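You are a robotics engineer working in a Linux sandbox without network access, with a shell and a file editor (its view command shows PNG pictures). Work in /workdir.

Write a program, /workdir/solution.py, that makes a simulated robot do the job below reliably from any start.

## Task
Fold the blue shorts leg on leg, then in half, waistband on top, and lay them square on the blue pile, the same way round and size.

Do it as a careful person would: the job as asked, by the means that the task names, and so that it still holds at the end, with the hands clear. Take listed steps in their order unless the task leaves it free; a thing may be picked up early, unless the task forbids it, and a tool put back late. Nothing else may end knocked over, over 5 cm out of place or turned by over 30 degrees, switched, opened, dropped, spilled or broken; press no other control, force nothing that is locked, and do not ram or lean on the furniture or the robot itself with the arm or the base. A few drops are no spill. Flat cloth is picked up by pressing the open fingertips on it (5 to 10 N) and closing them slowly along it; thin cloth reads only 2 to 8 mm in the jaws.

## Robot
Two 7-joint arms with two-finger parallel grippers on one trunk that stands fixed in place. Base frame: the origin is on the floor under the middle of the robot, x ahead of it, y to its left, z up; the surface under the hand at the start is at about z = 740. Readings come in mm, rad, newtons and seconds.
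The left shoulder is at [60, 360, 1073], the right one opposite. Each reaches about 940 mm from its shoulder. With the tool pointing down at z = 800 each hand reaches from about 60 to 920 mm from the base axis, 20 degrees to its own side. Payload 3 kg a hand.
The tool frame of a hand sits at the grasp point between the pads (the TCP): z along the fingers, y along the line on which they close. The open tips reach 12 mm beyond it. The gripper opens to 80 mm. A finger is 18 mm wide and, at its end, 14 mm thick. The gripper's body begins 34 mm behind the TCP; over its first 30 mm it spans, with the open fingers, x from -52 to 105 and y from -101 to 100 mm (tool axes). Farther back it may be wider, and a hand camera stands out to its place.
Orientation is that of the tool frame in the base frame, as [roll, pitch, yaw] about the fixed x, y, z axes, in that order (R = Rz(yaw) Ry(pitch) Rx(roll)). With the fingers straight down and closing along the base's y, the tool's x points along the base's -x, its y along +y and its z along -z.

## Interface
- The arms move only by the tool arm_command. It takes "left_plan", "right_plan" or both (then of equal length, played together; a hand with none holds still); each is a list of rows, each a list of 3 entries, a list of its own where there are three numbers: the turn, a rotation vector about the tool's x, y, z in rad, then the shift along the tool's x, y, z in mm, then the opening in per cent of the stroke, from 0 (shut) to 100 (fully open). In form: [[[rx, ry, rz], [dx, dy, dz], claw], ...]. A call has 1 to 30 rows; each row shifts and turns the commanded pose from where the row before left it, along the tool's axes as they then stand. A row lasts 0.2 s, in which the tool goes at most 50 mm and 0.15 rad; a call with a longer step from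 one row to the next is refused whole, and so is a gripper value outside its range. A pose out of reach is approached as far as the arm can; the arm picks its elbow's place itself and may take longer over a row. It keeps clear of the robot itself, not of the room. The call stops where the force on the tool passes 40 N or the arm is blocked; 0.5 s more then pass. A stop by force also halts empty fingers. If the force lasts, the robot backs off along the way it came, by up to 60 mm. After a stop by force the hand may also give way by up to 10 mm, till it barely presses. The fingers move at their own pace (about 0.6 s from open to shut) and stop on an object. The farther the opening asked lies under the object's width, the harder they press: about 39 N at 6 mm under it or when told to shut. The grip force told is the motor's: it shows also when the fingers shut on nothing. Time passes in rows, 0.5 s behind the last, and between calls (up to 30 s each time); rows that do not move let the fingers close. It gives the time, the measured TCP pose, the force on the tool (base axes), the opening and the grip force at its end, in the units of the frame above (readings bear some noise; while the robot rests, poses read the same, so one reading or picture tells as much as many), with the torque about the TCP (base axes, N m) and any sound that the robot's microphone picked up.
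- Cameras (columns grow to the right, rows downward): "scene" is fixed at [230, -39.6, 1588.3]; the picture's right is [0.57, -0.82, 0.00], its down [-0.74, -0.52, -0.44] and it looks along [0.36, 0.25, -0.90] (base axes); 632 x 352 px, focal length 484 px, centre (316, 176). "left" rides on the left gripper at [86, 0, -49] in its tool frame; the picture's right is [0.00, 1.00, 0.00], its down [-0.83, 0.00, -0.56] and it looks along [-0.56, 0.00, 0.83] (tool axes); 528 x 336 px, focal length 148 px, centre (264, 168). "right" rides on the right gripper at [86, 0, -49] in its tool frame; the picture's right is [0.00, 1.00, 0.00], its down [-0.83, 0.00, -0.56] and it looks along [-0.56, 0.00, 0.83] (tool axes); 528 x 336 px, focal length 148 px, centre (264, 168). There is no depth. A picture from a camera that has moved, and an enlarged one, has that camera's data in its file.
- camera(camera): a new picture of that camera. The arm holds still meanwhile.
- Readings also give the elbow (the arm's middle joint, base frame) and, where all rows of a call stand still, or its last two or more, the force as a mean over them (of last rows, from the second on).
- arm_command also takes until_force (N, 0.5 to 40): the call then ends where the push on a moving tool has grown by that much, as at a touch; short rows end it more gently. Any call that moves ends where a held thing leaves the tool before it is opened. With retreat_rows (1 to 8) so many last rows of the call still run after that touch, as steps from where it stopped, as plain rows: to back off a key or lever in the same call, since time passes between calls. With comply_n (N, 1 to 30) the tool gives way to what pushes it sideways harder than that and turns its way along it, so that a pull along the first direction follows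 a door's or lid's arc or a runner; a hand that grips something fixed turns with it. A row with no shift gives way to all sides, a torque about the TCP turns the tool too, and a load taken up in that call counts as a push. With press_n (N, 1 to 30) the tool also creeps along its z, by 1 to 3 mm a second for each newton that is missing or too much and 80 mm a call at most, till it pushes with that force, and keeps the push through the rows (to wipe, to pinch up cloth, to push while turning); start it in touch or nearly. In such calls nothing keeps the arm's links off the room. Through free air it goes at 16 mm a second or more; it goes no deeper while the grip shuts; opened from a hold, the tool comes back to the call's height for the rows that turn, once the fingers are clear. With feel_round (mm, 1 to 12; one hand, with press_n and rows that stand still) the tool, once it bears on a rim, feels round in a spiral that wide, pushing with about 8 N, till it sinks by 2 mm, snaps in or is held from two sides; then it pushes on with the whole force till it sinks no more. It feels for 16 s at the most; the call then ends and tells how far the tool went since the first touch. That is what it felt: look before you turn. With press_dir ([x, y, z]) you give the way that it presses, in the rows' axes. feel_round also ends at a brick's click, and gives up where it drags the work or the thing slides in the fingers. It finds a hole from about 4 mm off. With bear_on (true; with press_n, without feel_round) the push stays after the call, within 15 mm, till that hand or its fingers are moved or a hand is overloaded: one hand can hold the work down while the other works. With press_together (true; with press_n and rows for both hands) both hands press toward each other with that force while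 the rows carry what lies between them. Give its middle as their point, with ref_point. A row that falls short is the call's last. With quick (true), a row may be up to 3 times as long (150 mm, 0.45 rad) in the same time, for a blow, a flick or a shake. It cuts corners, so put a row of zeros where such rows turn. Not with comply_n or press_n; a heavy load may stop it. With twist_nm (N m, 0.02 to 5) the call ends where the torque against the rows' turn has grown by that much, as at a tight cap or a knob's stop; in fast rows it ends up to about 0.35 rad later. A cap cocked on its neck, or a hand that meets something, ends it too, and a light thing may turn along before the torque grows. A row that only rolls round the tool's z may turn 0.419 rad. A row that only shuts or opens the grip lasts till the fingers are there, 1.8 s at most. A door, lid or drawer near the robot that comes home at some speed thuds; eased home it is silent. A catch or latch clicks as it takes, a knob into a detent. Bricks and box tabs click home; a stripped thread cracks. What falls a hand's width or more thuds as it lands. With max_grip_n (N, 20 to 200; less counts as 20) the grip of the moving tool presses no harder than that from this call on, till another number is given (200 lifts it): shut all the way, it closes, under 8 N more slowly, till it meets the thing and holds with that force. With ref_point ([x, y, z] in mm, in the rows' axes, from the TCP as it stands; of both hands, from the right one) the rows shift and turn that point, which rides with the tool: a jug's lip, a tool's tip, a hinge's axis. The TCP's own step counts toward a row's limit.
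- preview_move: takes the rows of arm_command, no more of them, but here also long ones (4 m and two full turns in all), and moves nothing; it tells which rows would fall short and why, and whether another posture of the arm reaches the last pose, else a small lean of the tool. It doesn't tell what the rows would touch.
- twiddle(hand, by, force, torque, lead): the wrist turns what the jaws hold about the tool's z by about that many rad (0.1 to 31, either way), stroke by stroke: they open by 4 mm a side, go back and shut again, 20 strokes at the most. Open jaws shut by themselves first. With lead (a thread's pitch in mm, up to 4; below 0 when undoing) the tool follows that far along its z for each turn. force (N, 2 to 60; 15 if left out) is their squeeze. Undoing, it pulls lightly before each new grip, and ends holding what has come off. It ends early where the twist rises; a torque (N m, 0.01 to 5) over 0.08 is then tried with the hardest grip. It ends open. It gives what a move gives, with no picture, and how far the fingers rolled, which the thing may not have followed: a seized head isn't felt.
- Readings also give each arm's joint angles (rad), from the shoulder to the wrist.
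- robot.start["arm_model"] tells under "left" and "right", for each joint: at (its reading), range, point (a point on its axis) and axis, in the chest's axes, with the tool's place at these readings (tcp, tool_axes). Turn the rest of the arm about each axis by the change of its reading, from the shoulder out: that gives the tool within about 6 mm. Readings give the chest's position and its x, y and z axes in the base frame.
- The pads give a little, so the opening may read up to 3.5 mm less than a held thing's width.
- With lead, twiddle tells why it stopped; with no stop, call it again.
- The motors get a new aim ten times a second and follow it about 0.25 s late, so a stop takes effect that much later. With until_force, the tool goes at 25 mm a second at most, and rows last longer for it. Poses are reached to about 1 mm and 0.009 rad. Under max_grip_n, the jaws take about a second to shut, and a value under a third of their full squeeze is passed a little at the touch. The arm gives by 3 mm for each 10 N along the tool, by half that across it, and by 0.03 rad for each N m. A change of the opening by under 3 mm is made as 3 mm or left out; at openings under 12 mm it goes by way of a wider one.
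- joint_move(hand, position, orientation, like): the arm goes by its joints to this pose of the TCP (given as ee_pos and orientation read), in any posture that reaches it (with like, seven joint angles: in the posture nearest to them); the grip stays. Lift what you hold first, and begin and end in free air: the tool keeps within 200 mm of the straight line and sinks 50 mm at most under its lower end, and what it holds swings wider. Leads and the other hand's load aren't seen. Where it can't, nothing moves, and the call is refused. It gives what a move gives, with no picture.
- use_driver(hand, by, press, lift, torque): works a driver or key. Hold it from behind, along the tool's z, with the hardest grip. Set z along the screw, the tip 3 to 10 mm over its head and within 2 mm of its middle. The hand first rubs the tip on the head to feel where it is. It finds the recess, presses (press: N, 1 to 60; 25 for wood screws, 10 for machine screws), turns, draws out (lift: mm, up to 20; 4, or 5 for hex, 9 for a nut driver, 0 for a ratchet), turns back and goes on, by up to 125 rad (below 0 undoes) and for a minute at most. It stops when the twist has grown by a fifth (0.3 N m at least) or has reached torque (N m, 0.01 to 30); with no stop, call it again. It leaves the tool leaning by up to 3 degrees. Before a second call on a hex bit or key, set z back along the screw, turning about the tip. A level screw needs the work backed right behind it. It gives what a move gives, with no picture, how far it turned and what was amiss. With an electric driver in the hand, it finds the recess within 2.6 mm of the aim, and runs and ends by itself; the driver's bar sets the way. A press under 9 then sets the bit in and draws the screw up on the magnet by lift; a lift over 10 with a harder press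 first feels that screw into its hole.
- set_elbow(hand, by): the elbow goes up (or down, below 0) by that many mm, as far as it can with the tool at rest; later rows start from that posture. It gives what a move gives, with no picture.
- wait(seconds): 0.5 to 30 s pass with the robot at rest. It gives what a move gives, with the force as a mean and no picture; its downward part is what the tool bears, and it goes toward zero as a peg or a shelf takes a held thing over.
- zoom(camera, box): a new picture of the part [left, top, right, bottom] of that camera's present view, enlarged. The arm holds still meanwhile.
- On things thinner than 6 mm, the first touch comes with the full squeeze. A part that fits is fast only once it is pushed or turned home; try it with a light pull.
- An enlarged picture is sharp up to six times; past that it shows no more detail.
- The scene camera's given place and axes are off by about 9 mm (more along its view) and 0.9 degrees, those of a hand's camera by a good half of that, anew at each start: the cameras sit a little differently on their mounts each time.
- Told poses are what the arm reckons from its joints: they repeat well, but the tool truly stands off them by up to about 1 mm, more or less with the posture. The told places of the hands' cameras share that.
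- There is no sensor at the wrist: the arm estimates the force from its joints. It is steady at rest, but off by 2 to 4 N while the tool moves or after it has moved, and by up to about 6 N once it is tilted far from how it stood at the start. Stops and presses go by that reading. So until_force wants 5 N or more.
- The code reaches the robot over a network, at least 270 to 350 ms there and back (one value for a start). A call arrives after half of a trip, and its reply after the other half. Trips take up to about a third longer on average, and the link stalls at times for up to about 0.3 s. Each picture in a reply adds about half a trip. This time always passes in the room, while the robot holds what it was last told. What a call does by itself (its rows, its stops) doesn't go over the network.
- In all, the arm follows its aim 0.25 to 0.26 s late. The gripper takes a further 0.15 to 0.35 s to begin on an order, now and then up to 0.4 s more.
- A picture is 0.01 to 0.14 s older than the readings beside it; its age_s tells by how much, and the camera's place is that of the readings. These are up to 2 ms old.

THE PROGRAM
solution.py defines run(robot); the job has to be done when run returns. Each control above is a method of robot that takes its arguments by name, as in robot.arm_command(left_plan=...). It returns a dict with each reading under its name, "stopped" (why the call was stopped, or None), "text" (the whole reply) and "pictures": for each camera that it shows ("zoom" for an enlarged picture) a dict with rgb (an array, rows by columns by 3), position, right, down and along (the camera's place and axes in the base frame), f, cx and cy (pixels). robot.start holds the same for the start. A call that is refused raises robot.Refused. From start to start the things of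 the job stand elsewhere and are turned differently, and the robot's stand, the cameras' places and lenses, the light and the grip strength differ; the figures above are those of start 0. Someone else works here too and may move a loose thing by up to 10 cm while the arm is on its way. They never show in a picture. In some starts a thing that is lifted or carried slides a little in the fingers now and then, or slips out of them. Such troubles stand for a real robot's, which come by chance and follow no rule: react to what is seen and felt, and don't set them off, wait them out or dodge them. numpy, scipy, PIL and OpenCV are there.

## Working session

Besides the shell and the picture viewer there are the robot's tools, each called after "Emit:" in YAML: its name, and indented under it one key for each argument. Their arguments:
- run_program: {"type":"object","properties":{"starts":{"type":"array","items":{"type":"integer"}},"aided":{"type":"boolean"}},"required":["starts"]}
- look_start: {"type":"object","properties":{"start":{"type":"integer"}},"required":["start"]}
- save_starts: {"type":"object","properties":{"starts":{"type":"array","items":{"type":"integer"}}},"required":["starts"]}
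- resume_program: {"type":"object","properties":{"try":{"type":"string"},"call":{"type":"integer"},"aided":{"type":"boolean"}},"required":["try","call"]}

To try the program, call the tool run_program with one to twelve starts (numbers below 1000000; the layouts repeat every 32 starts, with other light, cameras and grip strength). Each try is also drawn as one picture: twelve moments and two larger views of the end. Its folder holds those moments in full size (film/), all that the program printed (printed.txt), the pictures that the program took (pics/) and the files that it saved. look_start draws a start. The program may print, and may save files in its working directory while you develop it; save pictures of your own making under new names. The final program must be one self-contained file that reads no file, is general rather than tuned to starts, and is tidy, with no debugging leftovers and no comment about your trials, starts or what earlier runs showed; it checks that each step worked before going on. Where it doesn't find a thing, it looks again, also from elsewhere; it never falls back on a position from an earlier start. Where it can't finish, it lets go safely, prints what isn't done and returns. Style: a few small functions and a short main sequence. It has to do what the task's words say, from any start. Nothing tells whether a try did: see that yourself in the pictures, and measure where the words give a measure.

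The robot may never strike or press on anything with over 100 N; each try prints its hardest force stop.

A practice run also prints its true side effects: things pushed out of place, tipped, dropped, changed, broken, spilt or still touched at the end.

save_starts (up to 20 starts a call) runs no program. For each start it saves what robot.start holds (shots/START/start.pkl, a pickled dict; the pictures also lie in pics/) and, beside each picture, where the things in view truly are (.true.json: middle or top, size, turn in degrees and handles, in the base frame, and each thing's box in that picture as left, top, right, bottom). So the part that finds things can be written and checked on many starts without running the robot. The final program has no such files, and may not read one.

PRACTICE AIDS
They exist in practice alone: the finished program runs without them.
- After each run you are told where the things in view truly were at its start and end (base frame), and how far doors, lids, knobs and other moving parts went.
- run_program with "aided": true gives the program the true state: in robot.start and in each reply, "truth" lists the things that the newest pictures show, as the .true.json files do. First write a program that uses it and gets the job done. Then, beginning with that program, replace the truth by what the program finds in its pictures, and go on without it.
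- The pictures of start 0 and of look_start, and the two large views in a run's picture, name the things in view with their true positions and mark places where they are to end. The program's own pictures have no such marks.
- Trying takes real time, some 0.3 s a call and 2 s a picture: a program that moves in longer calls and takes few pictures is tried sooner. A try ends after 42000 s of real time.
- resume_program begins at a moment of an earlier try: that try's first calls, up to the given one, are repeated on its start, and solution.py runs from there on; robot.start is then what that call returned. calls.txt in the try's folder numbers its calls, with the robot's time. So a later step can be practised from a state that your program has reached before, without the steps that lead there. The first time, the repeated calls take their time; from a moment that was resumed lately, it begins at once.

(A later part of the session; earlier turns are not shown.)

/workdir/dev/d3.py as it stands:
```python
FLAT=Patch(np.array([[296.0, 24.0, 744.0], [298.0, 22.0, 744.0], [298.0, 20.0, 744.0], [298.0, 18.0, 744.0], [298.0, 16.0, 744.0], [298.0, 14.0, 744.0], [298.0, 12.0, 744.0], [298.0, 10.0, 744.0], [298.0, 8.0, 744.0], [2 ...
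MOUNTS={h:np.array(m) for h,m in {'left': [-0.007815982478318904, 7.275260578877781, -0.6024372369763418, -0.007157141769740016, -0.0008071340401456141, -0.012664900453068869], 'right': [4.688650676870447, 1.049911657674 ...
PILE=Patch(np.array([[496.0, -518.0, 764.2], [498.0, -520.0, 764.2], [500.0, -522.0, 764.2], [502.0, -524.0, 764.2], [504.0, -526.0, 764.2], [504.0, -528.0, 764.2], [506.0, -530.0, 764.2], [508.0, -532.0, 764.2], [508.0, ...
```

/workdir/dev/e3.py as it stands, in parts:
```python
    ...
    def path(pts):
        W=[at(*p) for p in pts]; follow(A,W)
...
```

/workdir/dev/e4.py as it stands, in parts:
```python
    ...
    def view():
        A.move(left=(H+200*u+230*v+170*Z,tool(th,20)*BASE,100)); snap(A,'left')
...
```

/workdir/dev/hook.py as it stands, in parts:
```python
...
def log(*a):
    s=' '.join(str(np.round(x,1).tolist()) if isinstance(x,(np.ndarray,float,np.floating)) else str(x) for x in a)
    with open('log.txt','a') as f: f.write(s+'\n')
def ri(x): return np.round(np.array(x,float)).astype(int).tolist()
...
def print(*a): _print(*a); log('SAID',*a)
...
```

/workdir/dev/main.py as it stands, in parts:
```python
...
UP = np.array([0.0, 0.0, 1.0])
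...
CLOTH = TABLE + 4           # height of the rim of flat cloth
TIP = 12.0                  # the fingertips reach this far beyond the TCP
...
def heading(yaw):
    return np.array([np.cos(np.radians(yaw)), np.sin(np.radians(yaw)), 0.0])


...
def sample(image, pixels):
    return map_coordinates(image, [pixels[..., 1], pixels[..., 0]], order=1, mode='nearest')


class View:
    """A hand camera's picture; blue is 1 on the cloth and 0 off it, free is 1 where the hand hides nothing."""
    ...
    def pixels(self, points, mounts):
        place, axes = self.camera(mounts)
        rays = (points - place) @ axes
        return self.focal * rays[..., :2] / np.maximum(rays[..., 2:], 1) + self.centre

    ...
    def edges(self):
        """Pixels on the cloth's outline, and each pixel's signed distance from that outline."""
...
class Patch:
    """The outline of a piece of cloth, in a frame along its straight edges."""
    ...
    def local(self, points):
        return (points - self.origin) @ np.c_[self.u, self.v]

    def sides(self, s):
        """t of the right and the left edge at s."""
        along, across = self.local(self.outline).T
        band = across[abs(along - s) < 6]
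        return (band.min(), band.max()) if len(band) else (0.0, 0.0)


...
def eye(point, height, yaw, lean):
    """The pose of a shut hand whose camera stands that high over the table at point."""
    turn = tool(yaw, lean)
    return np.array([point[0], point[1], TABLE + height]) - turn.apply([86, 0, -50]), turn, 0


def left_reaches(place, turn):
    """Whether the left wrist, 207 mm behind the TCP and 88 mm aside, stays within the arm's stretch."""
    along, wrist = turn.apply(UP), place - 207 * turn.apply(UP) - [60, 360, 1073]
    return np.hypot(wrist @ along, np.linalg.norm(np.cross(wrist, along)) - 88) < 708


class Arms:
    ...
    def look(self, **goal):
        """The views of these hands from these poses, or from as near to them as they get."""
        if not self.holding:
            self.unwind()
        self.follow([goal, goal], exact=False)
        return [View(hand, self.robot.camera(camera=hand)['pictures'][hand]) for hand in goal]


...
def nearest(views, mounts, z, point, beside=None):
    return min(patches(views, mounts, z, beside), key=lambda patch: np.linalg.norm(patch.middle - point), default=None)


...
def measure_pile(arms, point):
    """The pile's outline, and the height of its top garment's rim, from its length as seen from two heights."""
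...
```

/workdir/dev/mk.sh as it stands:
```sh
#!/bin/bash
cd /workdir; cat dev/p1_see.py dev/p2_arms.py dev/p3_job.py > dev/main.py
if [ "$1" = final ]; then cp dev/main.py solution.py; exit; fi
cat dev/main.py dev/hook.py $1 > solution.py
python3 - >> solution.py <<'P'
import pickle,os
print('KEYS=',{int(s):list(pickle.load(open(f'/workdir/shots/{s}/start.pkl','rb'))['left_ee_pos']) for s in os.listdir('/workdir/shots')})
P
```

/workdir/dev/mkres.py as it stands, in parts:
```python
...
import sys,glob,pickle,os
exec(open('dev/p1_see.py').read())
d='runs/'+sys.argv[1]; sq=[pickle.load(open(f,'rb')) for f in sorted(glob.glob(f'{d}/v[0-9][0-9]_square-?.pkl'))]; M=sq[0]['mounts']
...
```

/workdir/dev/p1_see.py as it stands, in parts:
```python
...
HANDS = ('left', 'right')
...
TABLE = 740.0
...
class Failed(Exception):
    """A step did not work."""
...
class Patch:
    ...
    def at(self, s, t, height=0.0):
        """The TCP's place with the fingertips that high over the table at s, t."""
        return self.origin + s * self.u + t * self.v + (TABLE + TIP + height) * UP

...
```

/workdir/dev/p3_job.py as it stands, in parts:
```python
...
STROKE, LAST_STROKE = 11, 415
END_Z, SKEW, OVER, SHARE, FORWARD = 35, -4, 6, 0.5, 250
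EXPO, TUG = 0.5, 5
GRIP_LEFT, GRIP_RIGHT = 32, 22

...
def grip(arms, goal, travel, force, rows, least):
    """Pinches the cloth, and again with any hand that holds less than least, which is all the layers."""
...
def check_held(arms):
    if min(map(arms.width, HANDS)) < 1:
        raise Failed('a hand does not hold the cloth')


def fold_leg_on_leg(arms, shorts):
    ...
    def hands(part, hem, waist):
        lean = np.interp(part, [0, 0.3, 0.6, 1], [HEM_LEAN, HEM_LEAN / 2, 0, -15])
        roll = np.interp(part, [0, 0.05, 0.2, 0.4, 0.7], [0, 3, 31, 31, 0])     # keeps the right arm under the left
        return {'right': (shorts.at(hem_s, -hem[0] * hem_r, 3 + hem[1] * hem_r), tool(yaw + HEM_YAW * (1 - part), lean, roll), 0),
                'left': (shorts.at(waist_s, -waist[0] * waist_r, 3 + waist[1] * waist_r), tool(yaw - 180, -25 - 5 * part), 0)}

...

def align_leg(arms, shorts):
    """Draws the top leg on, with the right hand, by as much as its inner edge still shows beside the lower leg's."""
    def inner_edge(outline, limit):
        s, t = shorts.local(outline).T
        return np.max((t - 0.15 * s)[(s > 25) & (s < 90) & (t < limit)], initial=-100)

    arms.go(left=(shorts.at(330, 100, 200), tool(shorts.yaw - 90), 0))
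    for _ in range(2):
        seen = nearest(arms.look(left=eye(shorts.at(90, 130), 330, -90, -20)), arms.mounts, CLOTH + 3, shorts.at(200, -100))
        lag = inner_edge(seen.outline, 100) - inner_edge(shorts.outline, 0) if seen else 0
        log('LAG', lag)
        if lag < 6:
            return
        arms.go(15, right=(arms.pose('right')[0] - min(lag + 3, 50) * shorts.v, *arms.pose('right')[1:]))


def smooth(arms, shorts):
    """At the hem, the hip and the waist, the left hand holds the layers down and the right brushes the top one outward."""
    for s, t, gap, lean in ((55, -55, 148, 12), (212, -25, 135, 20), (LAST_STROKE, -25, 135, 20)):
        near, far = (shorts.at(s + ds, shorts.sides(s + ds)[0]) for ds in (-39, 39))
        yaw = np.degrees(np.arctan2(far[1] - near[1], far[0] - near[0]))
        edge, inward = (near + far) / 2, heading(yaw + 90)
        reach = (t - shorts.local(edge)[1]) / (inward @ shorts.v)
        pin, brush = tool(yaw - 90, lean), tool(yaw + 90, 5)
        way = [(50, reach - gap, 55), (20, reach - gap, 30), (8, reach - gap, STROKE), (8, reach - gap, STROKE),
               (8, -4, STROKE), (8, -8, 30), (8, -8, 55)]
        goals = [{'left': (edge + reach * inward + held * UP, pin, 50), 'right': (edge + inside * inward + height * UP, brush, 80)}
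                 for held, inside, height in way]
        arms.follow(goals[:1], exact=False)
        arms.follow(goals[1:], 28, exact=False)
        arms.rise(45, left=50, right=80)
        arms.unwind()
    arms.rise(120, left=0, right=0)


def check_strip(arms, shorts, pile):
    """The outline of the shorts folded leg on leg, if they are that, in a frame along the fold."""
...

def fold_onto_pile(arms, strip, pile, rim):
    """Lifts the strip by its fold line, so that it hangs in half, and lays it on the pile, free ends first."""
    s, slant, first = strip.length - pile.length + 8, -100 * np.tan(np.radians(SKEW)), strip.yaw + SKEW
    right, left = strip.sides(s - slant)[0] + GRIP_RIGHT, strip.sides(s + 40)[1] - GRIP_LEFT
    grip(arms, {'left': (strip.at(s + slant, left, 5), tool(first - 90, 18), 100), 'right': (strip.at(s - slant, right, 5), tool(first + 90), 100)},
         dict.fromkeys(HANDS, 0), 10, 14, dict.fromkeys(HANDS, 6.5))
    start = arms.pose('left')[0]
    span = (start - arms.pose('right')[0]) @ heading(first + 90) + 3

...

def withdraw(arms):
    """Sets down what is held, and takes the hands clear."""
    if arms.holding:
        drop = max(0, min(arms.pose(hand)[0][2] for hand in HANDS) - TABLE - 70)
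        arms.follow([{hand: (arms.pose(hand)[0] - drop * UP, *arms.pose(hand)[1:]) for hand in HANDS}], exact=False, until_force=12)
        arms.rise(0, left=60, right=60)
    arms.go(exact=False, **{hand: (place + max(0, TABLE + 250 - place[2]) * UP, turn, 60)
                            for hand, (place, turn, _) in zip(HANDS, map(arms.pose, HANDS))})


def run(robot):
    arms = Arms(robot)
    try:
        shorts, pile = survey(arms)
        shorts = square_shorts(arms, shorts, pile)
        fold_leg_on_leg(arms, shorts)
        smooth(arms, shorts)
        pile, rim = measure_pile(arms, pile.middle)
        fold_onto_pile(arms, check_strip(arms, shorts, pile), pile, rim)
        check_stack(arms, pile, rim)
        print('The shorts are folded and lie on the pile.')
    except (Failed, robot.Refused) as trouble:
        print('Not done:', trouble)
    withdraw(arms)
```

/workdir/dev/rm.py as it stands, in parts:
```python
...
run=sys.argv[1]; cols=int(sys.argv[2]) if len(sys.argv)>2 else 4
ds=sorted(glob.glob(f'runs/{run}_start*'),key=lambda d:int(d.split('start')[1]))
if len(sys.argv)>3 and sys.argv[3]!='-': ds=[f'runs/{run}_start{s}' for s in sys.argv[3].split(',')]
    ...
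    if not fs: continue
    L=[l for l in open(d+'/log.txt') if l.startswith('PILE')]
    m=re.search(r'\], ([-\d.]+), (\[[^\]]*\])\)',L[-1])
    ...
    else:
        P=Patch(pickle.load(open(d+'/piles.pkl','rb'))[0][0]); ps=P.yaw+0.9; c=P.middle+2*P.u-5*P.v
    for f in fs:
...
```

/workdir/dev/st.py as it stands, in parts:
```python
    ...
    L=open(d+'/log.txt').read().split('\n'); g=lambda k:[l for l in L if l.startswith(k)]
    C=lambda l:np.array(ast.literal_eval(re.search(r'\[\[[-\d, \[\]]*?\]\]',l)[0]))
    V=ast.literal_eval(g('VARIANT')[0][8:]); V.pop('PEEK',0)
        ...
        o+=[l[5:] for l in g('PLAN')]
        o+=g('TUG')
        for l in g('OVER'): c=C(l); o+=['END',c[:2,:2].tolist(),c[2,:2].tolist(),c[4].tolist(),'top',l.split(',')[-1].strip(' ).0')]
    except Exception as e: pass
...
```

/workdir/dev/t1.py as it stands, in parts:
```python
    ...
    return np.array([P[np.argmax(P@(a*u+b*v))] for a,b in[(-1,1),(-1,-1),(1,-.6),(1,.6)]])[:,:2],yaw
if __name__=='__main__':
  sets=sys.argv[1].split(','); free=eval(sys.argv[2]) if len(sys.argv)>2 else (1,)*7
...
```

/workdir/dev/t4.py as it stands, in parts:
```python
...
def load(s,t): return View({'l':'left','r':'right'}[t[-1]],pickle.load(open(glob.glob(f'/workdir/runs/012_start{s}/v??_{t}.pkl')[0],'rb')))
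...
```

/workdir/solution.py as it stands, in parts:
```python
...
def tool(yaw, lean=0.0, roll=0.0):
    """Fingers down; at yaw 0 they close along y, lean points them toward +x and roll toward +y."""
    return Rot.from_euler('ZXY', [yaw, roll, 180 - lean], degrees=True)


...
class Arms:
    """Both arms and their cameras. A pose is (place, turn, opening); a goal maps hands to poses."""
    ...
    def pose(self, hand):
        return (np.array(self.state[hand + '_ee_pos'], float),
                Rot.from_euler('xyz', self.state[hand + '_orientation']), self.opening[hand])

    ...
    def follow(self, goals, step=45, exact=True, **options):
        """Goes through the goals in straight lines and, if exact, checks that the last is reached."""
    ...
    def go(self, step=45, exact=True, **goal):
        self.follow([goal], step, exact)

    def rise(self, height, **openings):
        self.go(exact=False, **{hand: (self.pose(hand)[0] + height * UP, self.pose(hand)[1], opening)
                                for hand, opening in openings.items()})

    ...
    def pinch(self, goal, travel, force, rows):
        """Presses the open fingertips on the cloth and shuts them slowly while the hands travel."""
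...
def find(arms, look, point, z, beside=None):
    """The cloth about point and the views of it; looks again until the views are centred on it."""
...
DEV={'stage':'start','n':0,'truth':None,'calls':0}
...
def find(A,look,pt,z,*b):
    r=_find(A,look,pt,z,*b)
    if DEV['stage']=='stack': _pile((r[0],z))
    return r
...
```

View /workdir/dev/a.png

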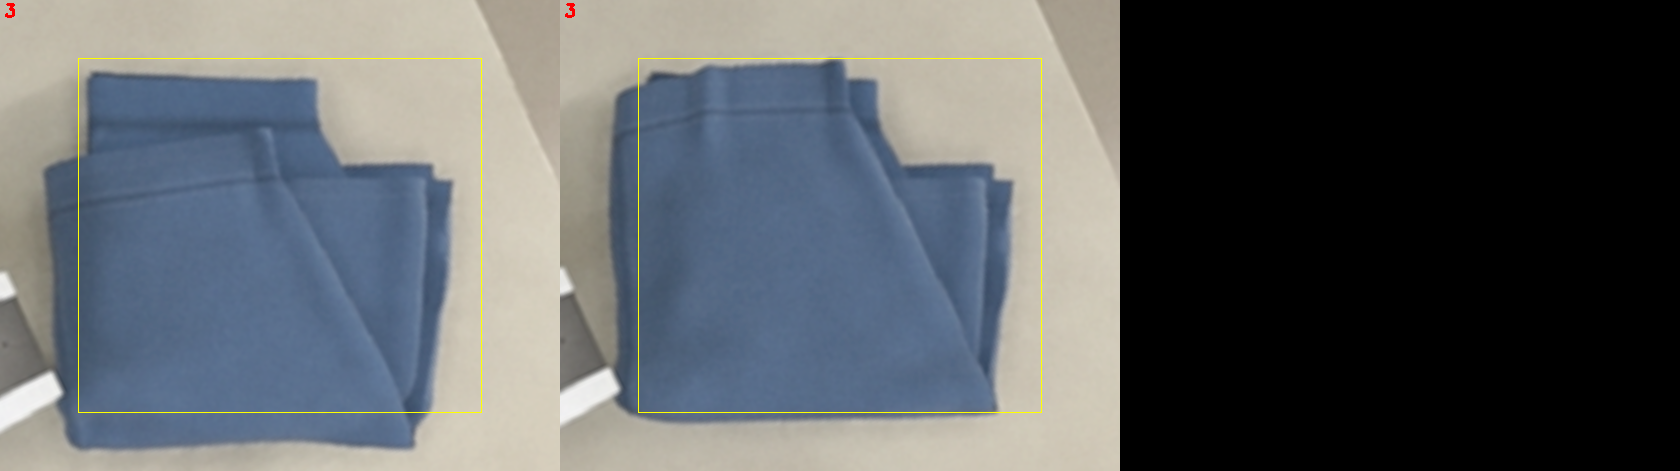

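```bash
cd /workdir; cat > dev/wb.py <<'E'
import sys,glob,cv2,numpy as np,pickle,re,ast
sys.path.insert(0,'dev'); from p1_see import *
def cases(runs):
    for run in runs:
        for d in sorted(glob.glob(f'runs/{run}_start*'),key=lambda d:int(d.split('start')[1])):
            fs=sorted(glob.glob(f'{d}/v[0-9][0-9]_stack-r.pkl')); O=[l for l in open(d+'/log.txt') if l.startswith('OVER')]
            if not fs or not O: continue
            o,rim=pickle.load(open(d+'/piles.pkl','rb'))[0]; p=pickle.load(open(fs[0],'rb'))
            m=re.search(r'\[\[[-\d, \[\]]*?\]\]',O[0]); c=np.array(ast.literal_eval(m[0])) if m else None
            yield run+'/'+d.split('start')[1],Patch(o),rim,View('right',p),p['mounts'],c
if __name__=='__main__':
    ims=[]
    for n,P,rim,V,M,c in cases(['016','017','019']):
        S,T=np.meshgrid(np.arange(300,130,-1.),np.arange(190,-50,-1.),indexing='ij')
        g=np.log(sample(V.rgb.sum(2),V.pixels(P.origin+S[...,None]*P.u+T[...,None]*P.v+(rim+25)*UP,M))+10)
        im=np.clip(128+500*(g-np.median(g[60:,70:170])),0,255).astype(np.uint8); im=cv2.cvtColor(im,cv2.COLOR_GRAY2BGR)
        for q in c[2:]: cv2.circle(im,(int(190-q[1]),int(300-q[0])),2,(0,0,255),-1)
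        cv2.putText(im,n,(4,165),0,0.45,(0,0,255),1); ims.append(im)
    while len(ims)%7: ims.append(np.zeros_like(ims[0]))
    cv2.imwrite('dev/a.png',np.vstack([np.hstack(ims[i:i+7]) for i in range(0,len(ims),7)]))
E
python3 dev/wb.py
```

```text
(no output)
```

View /workdir/dev/a.png

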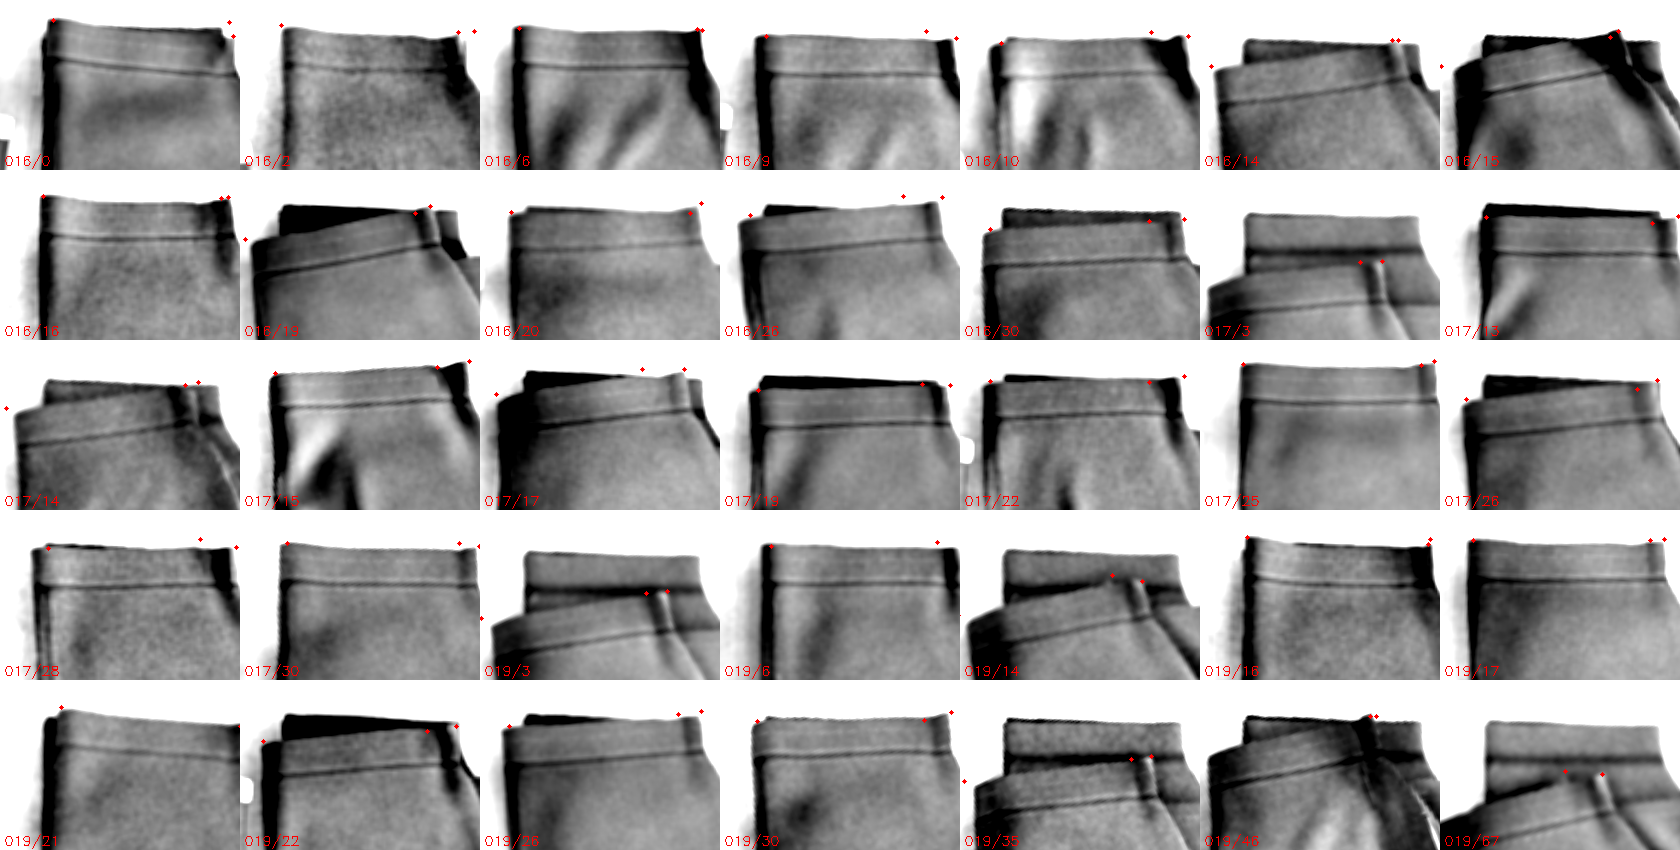

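```bash
cd /workdir; cat >> dev/p1_see.py <<'E'


def waistband_seam(view, mounts, pile, z):
    """s (at t = 75) and slant of the nearest seam that runs across the top of the pile, or None."""
    ss, slants = np.arange(130.0, pile.length), np.arange(-12.0, 19)
    s, slant, t = np.meshgrid(ss, slants, np.arange(25.0, 126, 2), indexing='ij')
    grid = pile.origin + np.stack([s - (t - 75) * np.tan(np.radians(slant)), t], -1) @ [pile.u, pile.v] + z * UP
    shade = np.log(sample(view.rgb.sum(2), view.pixels(grid, mounts)) + 10)
    dark = gaussian_filter1d(shade, 2.5, axis=0, order=2).mean(2)
    peaks = find_peaks(dark.max(1), height=SEAM, distance=12)[0]
    if 0: print([(int(ss[p]), round(dark.max(1)[p]*1e3,1)) for p in find_peaks(dark.max(1), height=.0005, distance=12)[0]])
    return (ss[peaks[0]], slants[dark[peaks[0]].argmax()]) if len(peaks) else None
SEAM=0.002
E
cat > dev/wb2.py <<'E'
import sys; sys.path.insert(0,'dev'); from wb import *
exec(open('dev/p1_see.py').read().replace('if 0: print(','if 1: print(').replace("distance=12)[0]])","distance=12)[0]],end=' ')"))
for n,P,rim,V,M,c in cases(['016','017','019']):
    print(n,end=' '); r=waistband_seam(V,M,P,rim+25)
    a,b=c[4],(c[2]+c[3])/2; e=np.interp(75,[b[1],a[1]],[b[0],a[0]])
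    print(r and (int(r[0]),int(r[1])),'d',r and round(e-r[0]),round(np.degrees(np.arctan2(b[0]-a[0],a[1]-b[1]))))
E
python3 dev/wb2.py | sed 's/np.float..(\([-0-9.]*\))/\1/g'
```

```text
016/0 [(234, 6.2), (263, 4.2)] (234, -6) d 43 -3
016/2 [(231, 4.2), (249, 2.4), (262, 6.0)] (231, -2) d 41 -2
016/6 [(233, 6.0), (266, 9.1)] (233, 0) d 38 0
016/9 [(225, 6.5), (262, 15.0)] (225, 0) d 40 0
016/10 [(224, 4.6), (239, 0.6), (260, 13.1)] (224, 3) d 37 3
016/14 [(206, 4.6), (257, 19.3)] (206, 8) d 43 8
016/15 [(219, 7.8), (238, 0.6), (261, 30.2)] (219, 10) d 36 10
016/16 [(231, 6.4), (252, 2.3), (264, 7.2)] (231, 0) d 42 0
016/19 [(211, 7.0), (260, 32.4)] (211, 11) d 38 9
016/20 [(222, 3.7), (259, 15.8)] (222, 3) d 38 1
016/26 [(223, 5.7), (261, 21.3)] (223, 6) d 41 6
016/30 [(207, 7.1), (258, 21.7)] (207, 3) d 38 3
017/3 [(164, 5.4), (204, 2.2), (218, 5.3), (254, 16.4)] (164, 5) d 39 6
017/13 [(216, 7.3), (260, 34.7)] (216, 0) d 36 -1
017/14 [(206, 4.9), (256, 19.6)] (206, 8) d 40 8
017/15 [(235, 7.7), (265, 6.5)] (235, 3) d 36 3
017/17 [(220, 8.0), (247, 1.0), (264, 28.2)] (220, 7) d 41 9
017/19 [(215, 6.9), (259, 37.4)] (215, 3) d 37 2
017/22 [(225, 7.0), (261, 19.2)] (225, 3) d 35 1
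017/25 [(237, 6.3), (263, 3.1)] (237, 0) d 39 0
017/26 [(211, 5.7), (260, 24.1)] (211, 6) d 37 5
017/28 [(223, 7.5), (262, 21.7)] (223, 1) d 41 2
017/30 [(226, 6.9), (245, 2.0), (261, 16.0)] (226, -1) d 40 0
019/3 [(170, 5.4), (219, 5.9), (255, 17.4)] (170, 9) d 39 8
019/6 [(226, 6.2), (262, 12.8)] (226, 1) d 39 1
019/14 [(180, 4.9), (223, 6.6), (256, 16.8)] (180, 11) d 41 12
019/16 [(226, 6.6), (238, 0.6), (264, 13.9)] (226, -3) d 45 -1
019/17 [(229, 7.1), (265, 14.0)] (229, 0) d 41 0
019/21 [(230, 4.2), (247, 2.1), (263, 10.6)] (230, -5) d 38 -5
019/22 [(210, 7.0), (222, 0.7), (260, 31.2)] (210, 5) d 35 4
019/26 [(220, 5.8), (261, 23.1)] (220, 5) d 40 4
019/30 [(225, 7.1), (260, 18.0)] (225, 3) d 36 2
019/35 [(176, 8.1), (195, 0.6), (221, 9.2), (258, 27.3)] (176, 6) d 38 8
019/46 [(212, 7.7), (245, 4.6), (260, 26.8)] (212, 12) d 40 11
019/67 [(155, 5.0), (168, 0.6), (198, 5.6), (220, 5.3), (238, 1.4), (255, 15.9)] (155, 13) d 44 17
```

```bash
cd /workdir; python3 - <<'E'
s=open('dev/p1_see.py').read()
s=s[:s.index('def waistband_seam')]+'''def waistband(view, mounts, pile, z):
    """s of the waistband's edge at t = 75 and its slant, from the nearest seam across the top of the stack."""
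    ss, slants = np.arange(130.0, pile.length), np.arange(-12.0, 19)
    s, slant, t = np.meshgrid(ss, slants, np.arange(25.0, 126, 2), indexing='ij')
    grid = pile.origin + np.stack([s - (t - 75) * np.tan(np.radians(slant)), t], -1) @ [pile.u, pile.v] + z * UP
    shade = np.log(sample(view.rgb.sum(2), view.pixels(grid, mounts)) + 10)
    dark = gaussian_filter1d(shade, 2.5, axis=0, order=2).mean(2)
    peaks = find_peaks(dark.max(1), height=0.002, distance=12)[0]
    if not len(peaks):
        raise Failed('no waistband shows on top')
    return ss[peaks[0]] + 39, slants[dark[peaks[0]].argmax()]
'''
open('dev/p1_see.py','w').write(s)
E
cat > dev/r4.py <<'E'
def draw_waistband(arms, pile, rim, edge, slant):
    tilt = np.tan(np.radians(slant))
    place = pile.at(edge - 18 - 15 * tilt, 90 + 60 * tilt, rim - TABLE + 14)
    arms.go(right=(place + 70 * UP, tool(pile.yaw + slant), 56))
    arms.pinch({'right': (place, tool(pile.yaw + slant), 56)}, {'right': 0}, 9, 9)
    start = arms.pose('right')[0]
    end, turn = start + 1.1 * (pile.length + 2 - edge + 25 * tilt) * pile.u - 270 * tilt * pile.v, tool(pile.yaw - slant / 2)
    arms.follow([{'right': (start + 14 * UP, arms.pose('right')[1], 0)}, {'right': (end + 14 * UP, turn, 0)}, {'right': (end + 5 * UP, turn, 0)}], 12)
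    arms.follow([{'right': (end + 5 * UP, turn, opening)} for opening in range(8, 72, 8)])
    arms.rise(80, right=64)
def _run(robot):
    A=Arms(robot); A.mounts=MOUNTS; A.opening=dict.fromkeys(HANDS,0.0); DEV['flat']=FLAT; DEV['piles']=[(PILE,RIM)]; DEV['stage']='stack'
    pile,rim=PILE,RIM
    for last in (False,False,True):
        stack, (view,) = find(A, look_at_pile, pile.middle, rim + 8)
        edge, slant = waistband(view, A.mounts, pile, rim + 25); log('BAND',edge,slant)
        if last or edge - 1.3 * slant > pile.length - 12: break
        draw_waistband(A, pile, rim, edge, slant)
E
cat dev/d3.py dev/r4.py > dev/_r.py; dev/mk.sh dev/_r.py; python3 -m py_compile solution.py && echo ok
```

```text
ok
```

Emit:
resume_program:
  try: "019_start3"
  call: 66
  aided: true

```text
start 3: the program ran to its end; ended at 173 s after 10 calls; force stops 0; side effects: none; picture: runs/021_start3/film.png
truly, at the start (base frame, mm): blue shorts middle [578.0, 70.0, 743.0], its own corners (two of the hem, then the upper outer ends) [[340.0, 387.0, 746.0], [340.0, -247.0, 746.0], [820.0, -128.0, 747.0], [819.0, 265.0, 751.0]], the middle of its top edge [820.0, 70.0, 742.0], 100% lying open; folded blue shorts middle [664.0, -464.0, 764.0], turned -114.0 degrees; folded blue shorts middle [672.0, -449.0, 748.0], turned -116.0 degrees
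truly, at the end (base frame, mm): blue shorts middle [660.0, -423.0, 782.0], its own corners (two of the hem, then the upper outer ends) [[633.0, -601.0, 774.0], [657.0, -591.0, 776.0], [783.0, -527.0, 773.0], [776.0, -545.0, 786.0]], the middle of its top edge [854.0, -384.0, 795.0], 32% lying open; folded blue shorts middle [664.0, -464.0, 764.0], turned -114.0 degrees; folded blue shorts middle [672.0, -449.0, 748.0], turned -116.0 degrees
```

```bash
cd /workdir; grep -v "^PILE" runs/021_start3/log.txt | cut -c1-170 | sed 's/| \[448.*w0.0 |/|/'; python3 dev/rm.py 021 4
```

```text
KEY 23
VARIANT {}
    1 stack  | [664, -340, 1051] F[0, -2, -1] w0.0 
OVER far,left [-3, 30] near,right [33, -4] ([[164, -143, 774], [182, -124, 777], [217, 24, 774], [219, 3, 787], [192, 189, 763]], 792.0)
BAND 209.0 9.0
    3 stack  | [757, -390, 860] F[0, 0, 1] w45.0 
    4 stack  | [756, -391, 801] F[-1, 0, 0] w45.0 
    5 stack {'press_n': 9} | [758, -391, 792] F[1, -1, 10] w6.2 
PINCH {'right': 6.2}
    6 stack  | [803, -460, 792] F[-1, -1, 2] w6.2 
    7 stack  | [804, -459, 796] F[0, 0, 0] w51.4 
    8 stack  | [804, -459, 875] F[0, -2, -1] w51.4 
    9 stack  | [665, -341, 1050] F[0, -2, -1] w0.0 
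OVER far,left [17, 10] near,right [8, -5] ([[164, -143, 774], [182, -124, 776], [270, -13, 773], [271, -33, 786], [275, 146, 795]], 808.0)
BAND 276.0 0.0
END 290.6 172.1
```

View /workdir/dev/a.png

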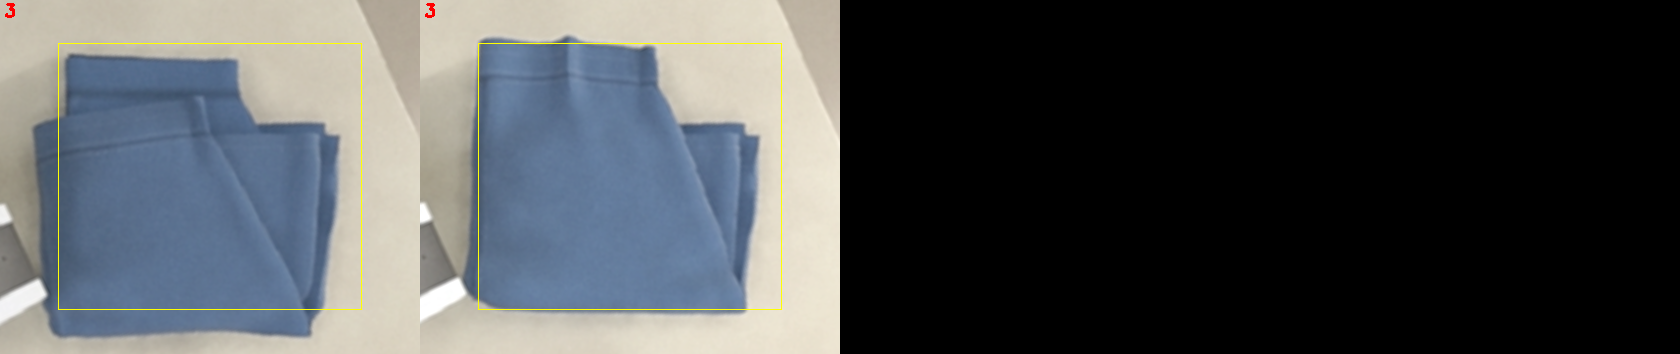

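```bash
cd /workdir; cp dev/p3_job.py dev/old/p3_job_019.py; python3 - <<'E'
s=open('dev/p3_job.py').read()
def cut(a,b,new):
    global s
    i=s.index(a); j=s.index(b,i); s=s[:i]+new+s[j:]
def rep(a,b):
    global s
    assert s.count(a)==1,a; s=s.replace(a,b)
rep("END_Z, SKEW, OVER, SHARE, FORWARD = 35, -4, 6, 0.5, 250\nEXPO, TUG = 0.5, 5\n","END_Z, SKEW, OVER, FORWARD = 35, -4, 6, 265\nHEM_END, HEM_BACK, BRUSH_TURN, EXTRA = 1, 0, 0, 0\n")
rep("shorts.at(hem_s, -hem[0] * hem_r, 3 + hem[1] * hem_r)","shorts.at(hem_s - HEM_BACK * max(0, hem[0]), -hem[0] * hem_r * (HEM_END if hem[0] > 0 else 1), 3 + hem[1] * hem_r)")
cut("def align_leg","def smooth",'''def align_leg(arms, shorts):
    """Draws the top leg on, with the right hand, while its inner edge still shows beside the lower leg's."""
    def inner_edge(outline, limit):
        s, t = shorts.local(outline).T
        return np.max((t - 0.15 * s)[(s > 25) & (s < 90) & (t < limit)], initial=-100)

    arms.go(left=(shorts.at(330, 100, 200), tool(shorts.yaw - 90), 0))
    for _ in range(4):
        seen = nearest(arms.look(left=eye(shorts.at(110, 110), 330, -90, -4)), arms.mounts, CLOTH + 3, shorts.at(200, -100))
        lag = inner_edge(seen.outline, 100) - inner_edge(shorts.outline, 0) if seen else 0
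        place, turn, _ = arms.pose('right')
        room = shorts.local(place)[1] + shorts.width / 2 - 12
        log('LAG', lag)
        if min(lag, room) < 7:
            return
        arms.go(15, right=(place - min(lag + 5, room, 35) * shorts.v, turn, 0))


''')
rep("        yaw = np.degrees(np.arctan2(far[1] - near[1], far[0] - near[0]))\n","        yaw = np.degrees(np.arctan2(far[1] - near[1], far[0] - near[0])) - (BRUSH_TURN if s < 100 else 0)\n")
cut("def fold_onto_pile","def withdraw",'''def plan_laying(pile, rim):
    """The left hand's place and the hands' yaw at the start and the end of laying, and how far short that end falls.

    Where the left arm cannot reach over the pile, the hands swing in from the left.
    """
    yaw = pile.yaw + 0.9 + SKEW
    for swing in range(0, 90, 2):
        over, aside = OVER * min(1, swing / 20), 0.3 * max(0, swing - 20)
        ideal = pile.at(pile.length / 2 - 87 + 2 * over, pile.width / 2 - GRIP_LEFT - 3 - aside, rim - TABLE - TIP + END_Z)
        short = next((d for d in range(EXTRA, 80) if left_reaches(ideal - d * pile.u + 10 * UP, tool(yaw - over - 90, 30, 25))), 80)
        end = ideal - short * pile.u
        top = end + (FORWARD - min(short, 30)) * heading(pile.yaw - 1 + swing) + 235 * UP
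        if left_reaches(top, tool(yaw + swing - 90, 30, 60)):
            break
    log('PLAN', swing, short, ri(pile.local(end)), ri(pile.local(top)))
    return (top, yaw + swing), (end, yaw - over), short


def fold_onto_pile(arms, strip, pile, rim):
    """Lifts the strip by its fold line, so that it hangs in half, and lays it on the pile, free ends first."""
    (top, top_yaw), (end, end_yaw), short = plan_laying(pile, rim)
    s, first = strip.length - pile.length + 8 + min(short, 30), strip.yaw + SKEW
    right, left = strip.sides(s - 7)[0] + GRIP_RIGHT, strip.sides(s + 40)[1] - GRIP_LEFT
    grip(arms, {'left': (strip.at(s + 7, left, 5), tool(first - 90, 18), 100), 'right': (strip.at(s - 7, right, 5), tool(first + 90), 100)},
         dict.fromkeys(HANDS, 0), 10, 14, dict.fromkeys(HANDS, 6.5))
    start = arms.pose('left')[0]
    span = (start - arms.pose('right')[0]) @ heading(first + 90) + 3

    def hands(place, yaw, roll, lean=30):
        other = place - span * heading(yaw + 90)
        tilt = np.interp(np.hypot(other[0] - 60, other[1] + 360), [260, 450, 600, 880], [-22, 12, 25, 58]) * min(1, roll / 25)
        return {'left': (place, tool(yaw - 90, lean, roll), 0), 'right': (other, tool(yaw + 90, 0, -tilt), 0)}

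    def above(goal, opening=0):
        """The goal with each hand raised by as much as its lower finger dips, tilted and opened."""
        return {hand: (place + (abs(turn.as_matrix()[2, :2]) @ [9, 14 + 0.4 * opening]) * UP, turn, opening)
                for hand, (place, turn, _) in goal.items()}

    arms.follow([hands(start + height * UP, first, 0, 18) for height in (20, 50, 300)], 30)
    check_held(arms)
    start, parts = arms.pose('left')[0], np.clip(np.arange(1, 20) / 17, 0, 1)
    arms.follow([hands(start + (top + 30 * UP - start) * q, first + (top_yaw - first) * q, 60 * q, 18 + 12 * q)
                 for q in parts ** 2 * (3 - 2 * parts)], 48)
    check_held(arms)
    arms.follow([above(hands(end + (top - end) * q, end_yaw + (top_yaw - end_yaw) * q ** 0.5, 25 + 35 * q)) for q in np.linspace(1, 0, 19)])
    check_held(arms)
    arms.follow([above(hands(end - back * heading(end_yaw) + up * UP, end_yaw, 25), opening) for back, up, opening in
                 [(5, 0, 20), (10, 0, 40), (20, 2, 60), (35, 4, 60), (55, 10, 60), (65, 40, 60), (40, 80, 60)]], exact=False)
    arms.rise(0, left=60, right=60)
    arms.holding = False
    arms.rise(90, left=60, right=60)


def draw_waistband(arms, pile, rim, edge, slant):
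    """Pinches the waistband, which lies short or slanted, and draws it to the pile's far edge."""
    tilt, turn, turned = np.tan(np.radians(slant)), tool(pile.yaw + slant), tool(pile.yaw - slant / 2)
    place = pile.at(edge - 18 - 15 * tilt, 90 + 60 * tilt, rim - TABLE + 16)
    arms.go(right=(place + 70 * UP, turn, 56))
    arms.pinch({'right': (place, turn, 56)}, {'right': 0}, 9, 9)
    start = arms.pose('right')[0]
    end = start + 1.05 * (pile.length + 2 - edge + 25 * tilt) * pile.u - 270 * tilt * pile.v
    arms.follow([{'right': pose} for pose in [(start + 14 * UP, turn, 0), (end + 14 * UP, turned, 0), (end + 5 * UP, turned, 0)]], 12)
    arms.follow([{'right': (end + 5 * UP, turned, opening)} for opening in range(8, 72, 8)])
    arms.rise(80, right=64)


def check_stack(arms, pile, rim):
    """Brings the waistband to the pile's far edge if need be, and checks that nothing stands out over the pile's edges."""
    arms.go(exact=False, left=(np.array([450, 200, 1000.0]), tool(-45), 0))
    for last in (False, False, True):
        stack, (view,) = find(arms, look_at_pile, pile.middle, rim + 8)
        edge, slant = waistband(view, arms.mounts, pile, rim + 25)
        short = pile.length - edge + 1.3 * max(slant, 0)
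        log('BAND', edge, slant)
        if last or short < 14:
            break
        draw_waistband(arms, pile, rim, edge, slant)
    before, after = pile.local(pile.outline), pile.local(stack.outline)
    over = max(short, *(after.max(0) - before.max(0)), *(before.min(0) - after.min(0)))
    if over > 26:
        raise Failed(f'the shorts do not lie square on the pile (out by {over:.0f} mm)')


''')
rep('''        pile, rim = measure_pile(arms, pile.middle)
        fold_onto_pile(arms, check_strip(arms, shorts, pile), pile, rim)
''','''        pile, rim = measure_pile(arms, pile.middle)
        fold_onto_pile(arms, check_strip(arms, shorts, pile), pile, rim)
''')
open('dev/p3_job.py','w').write(s)
t=open('dev/st.py').read().replace("o+=g('TUG')","o+=[l[5:].replace('.0','') for l in g('BAND')]").replace("for l in g('OVER'):","for l in g('OVER')[:1]+g('OVER')[1:][-1:]:")
open('dev/st.py','w').write(t)
E
cat > dev/v22.py <<'E'
IDS=[3,35,14,46,17,22,26,21,6,19,13,9]
def variant(s):
    k=IDS.index(s)
    return dict(HEM_END=[1,.96,1,.96,1,.96,1,.96,.96,1,.96,1][k],HEM_BACK=[0,14,14,0,14,14,0,0,14,14,0,14][k],BRUSH_TURN=[12,12,0,12,12,0,12,0,12,0,12,12][k],EXTRA=[0,30,0,30,0,30,30,0,0,0,30,0][k])
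E
dev/mk.sh dev/v22.py; sed -i 's/^/ /;s/^ //' dev/fake2.py; for s in 3 14 22; do IK=1 timeout 250 python3 dev/fake2.py $s 2>&1 | tail -3 | cut -c1-200; grep -E "PLAN|LAG|BAND|ERROR|SAID" /tmp/fk/log.txt | cut -c1-150; done
```

```text
The shorts are folded and lie on the pile.
calls 46 clock 128.6
LAG 1.0
PLAN 60 36 [21, 101] [142, 302]
BAND 296.0 -1.0
SAID The shorts are folded and lie on the pile.
The shorts are folded and lie on the pile.
calls 46 clock 128.8
LAG 1.1
PLAN 58 20 [37, 103] [170, 308]
BAND 296.0 1.0
SAID The shorts are folded and lie on the pile.
The shorts are folded and lie on the pile.
calls 46 clock 128.8
LAG 1.0
PLAN 30 30 [27, 110] [233, 224]
BAND 297.0 1.0
SAID The shorts are folded and lie on the pile.
```

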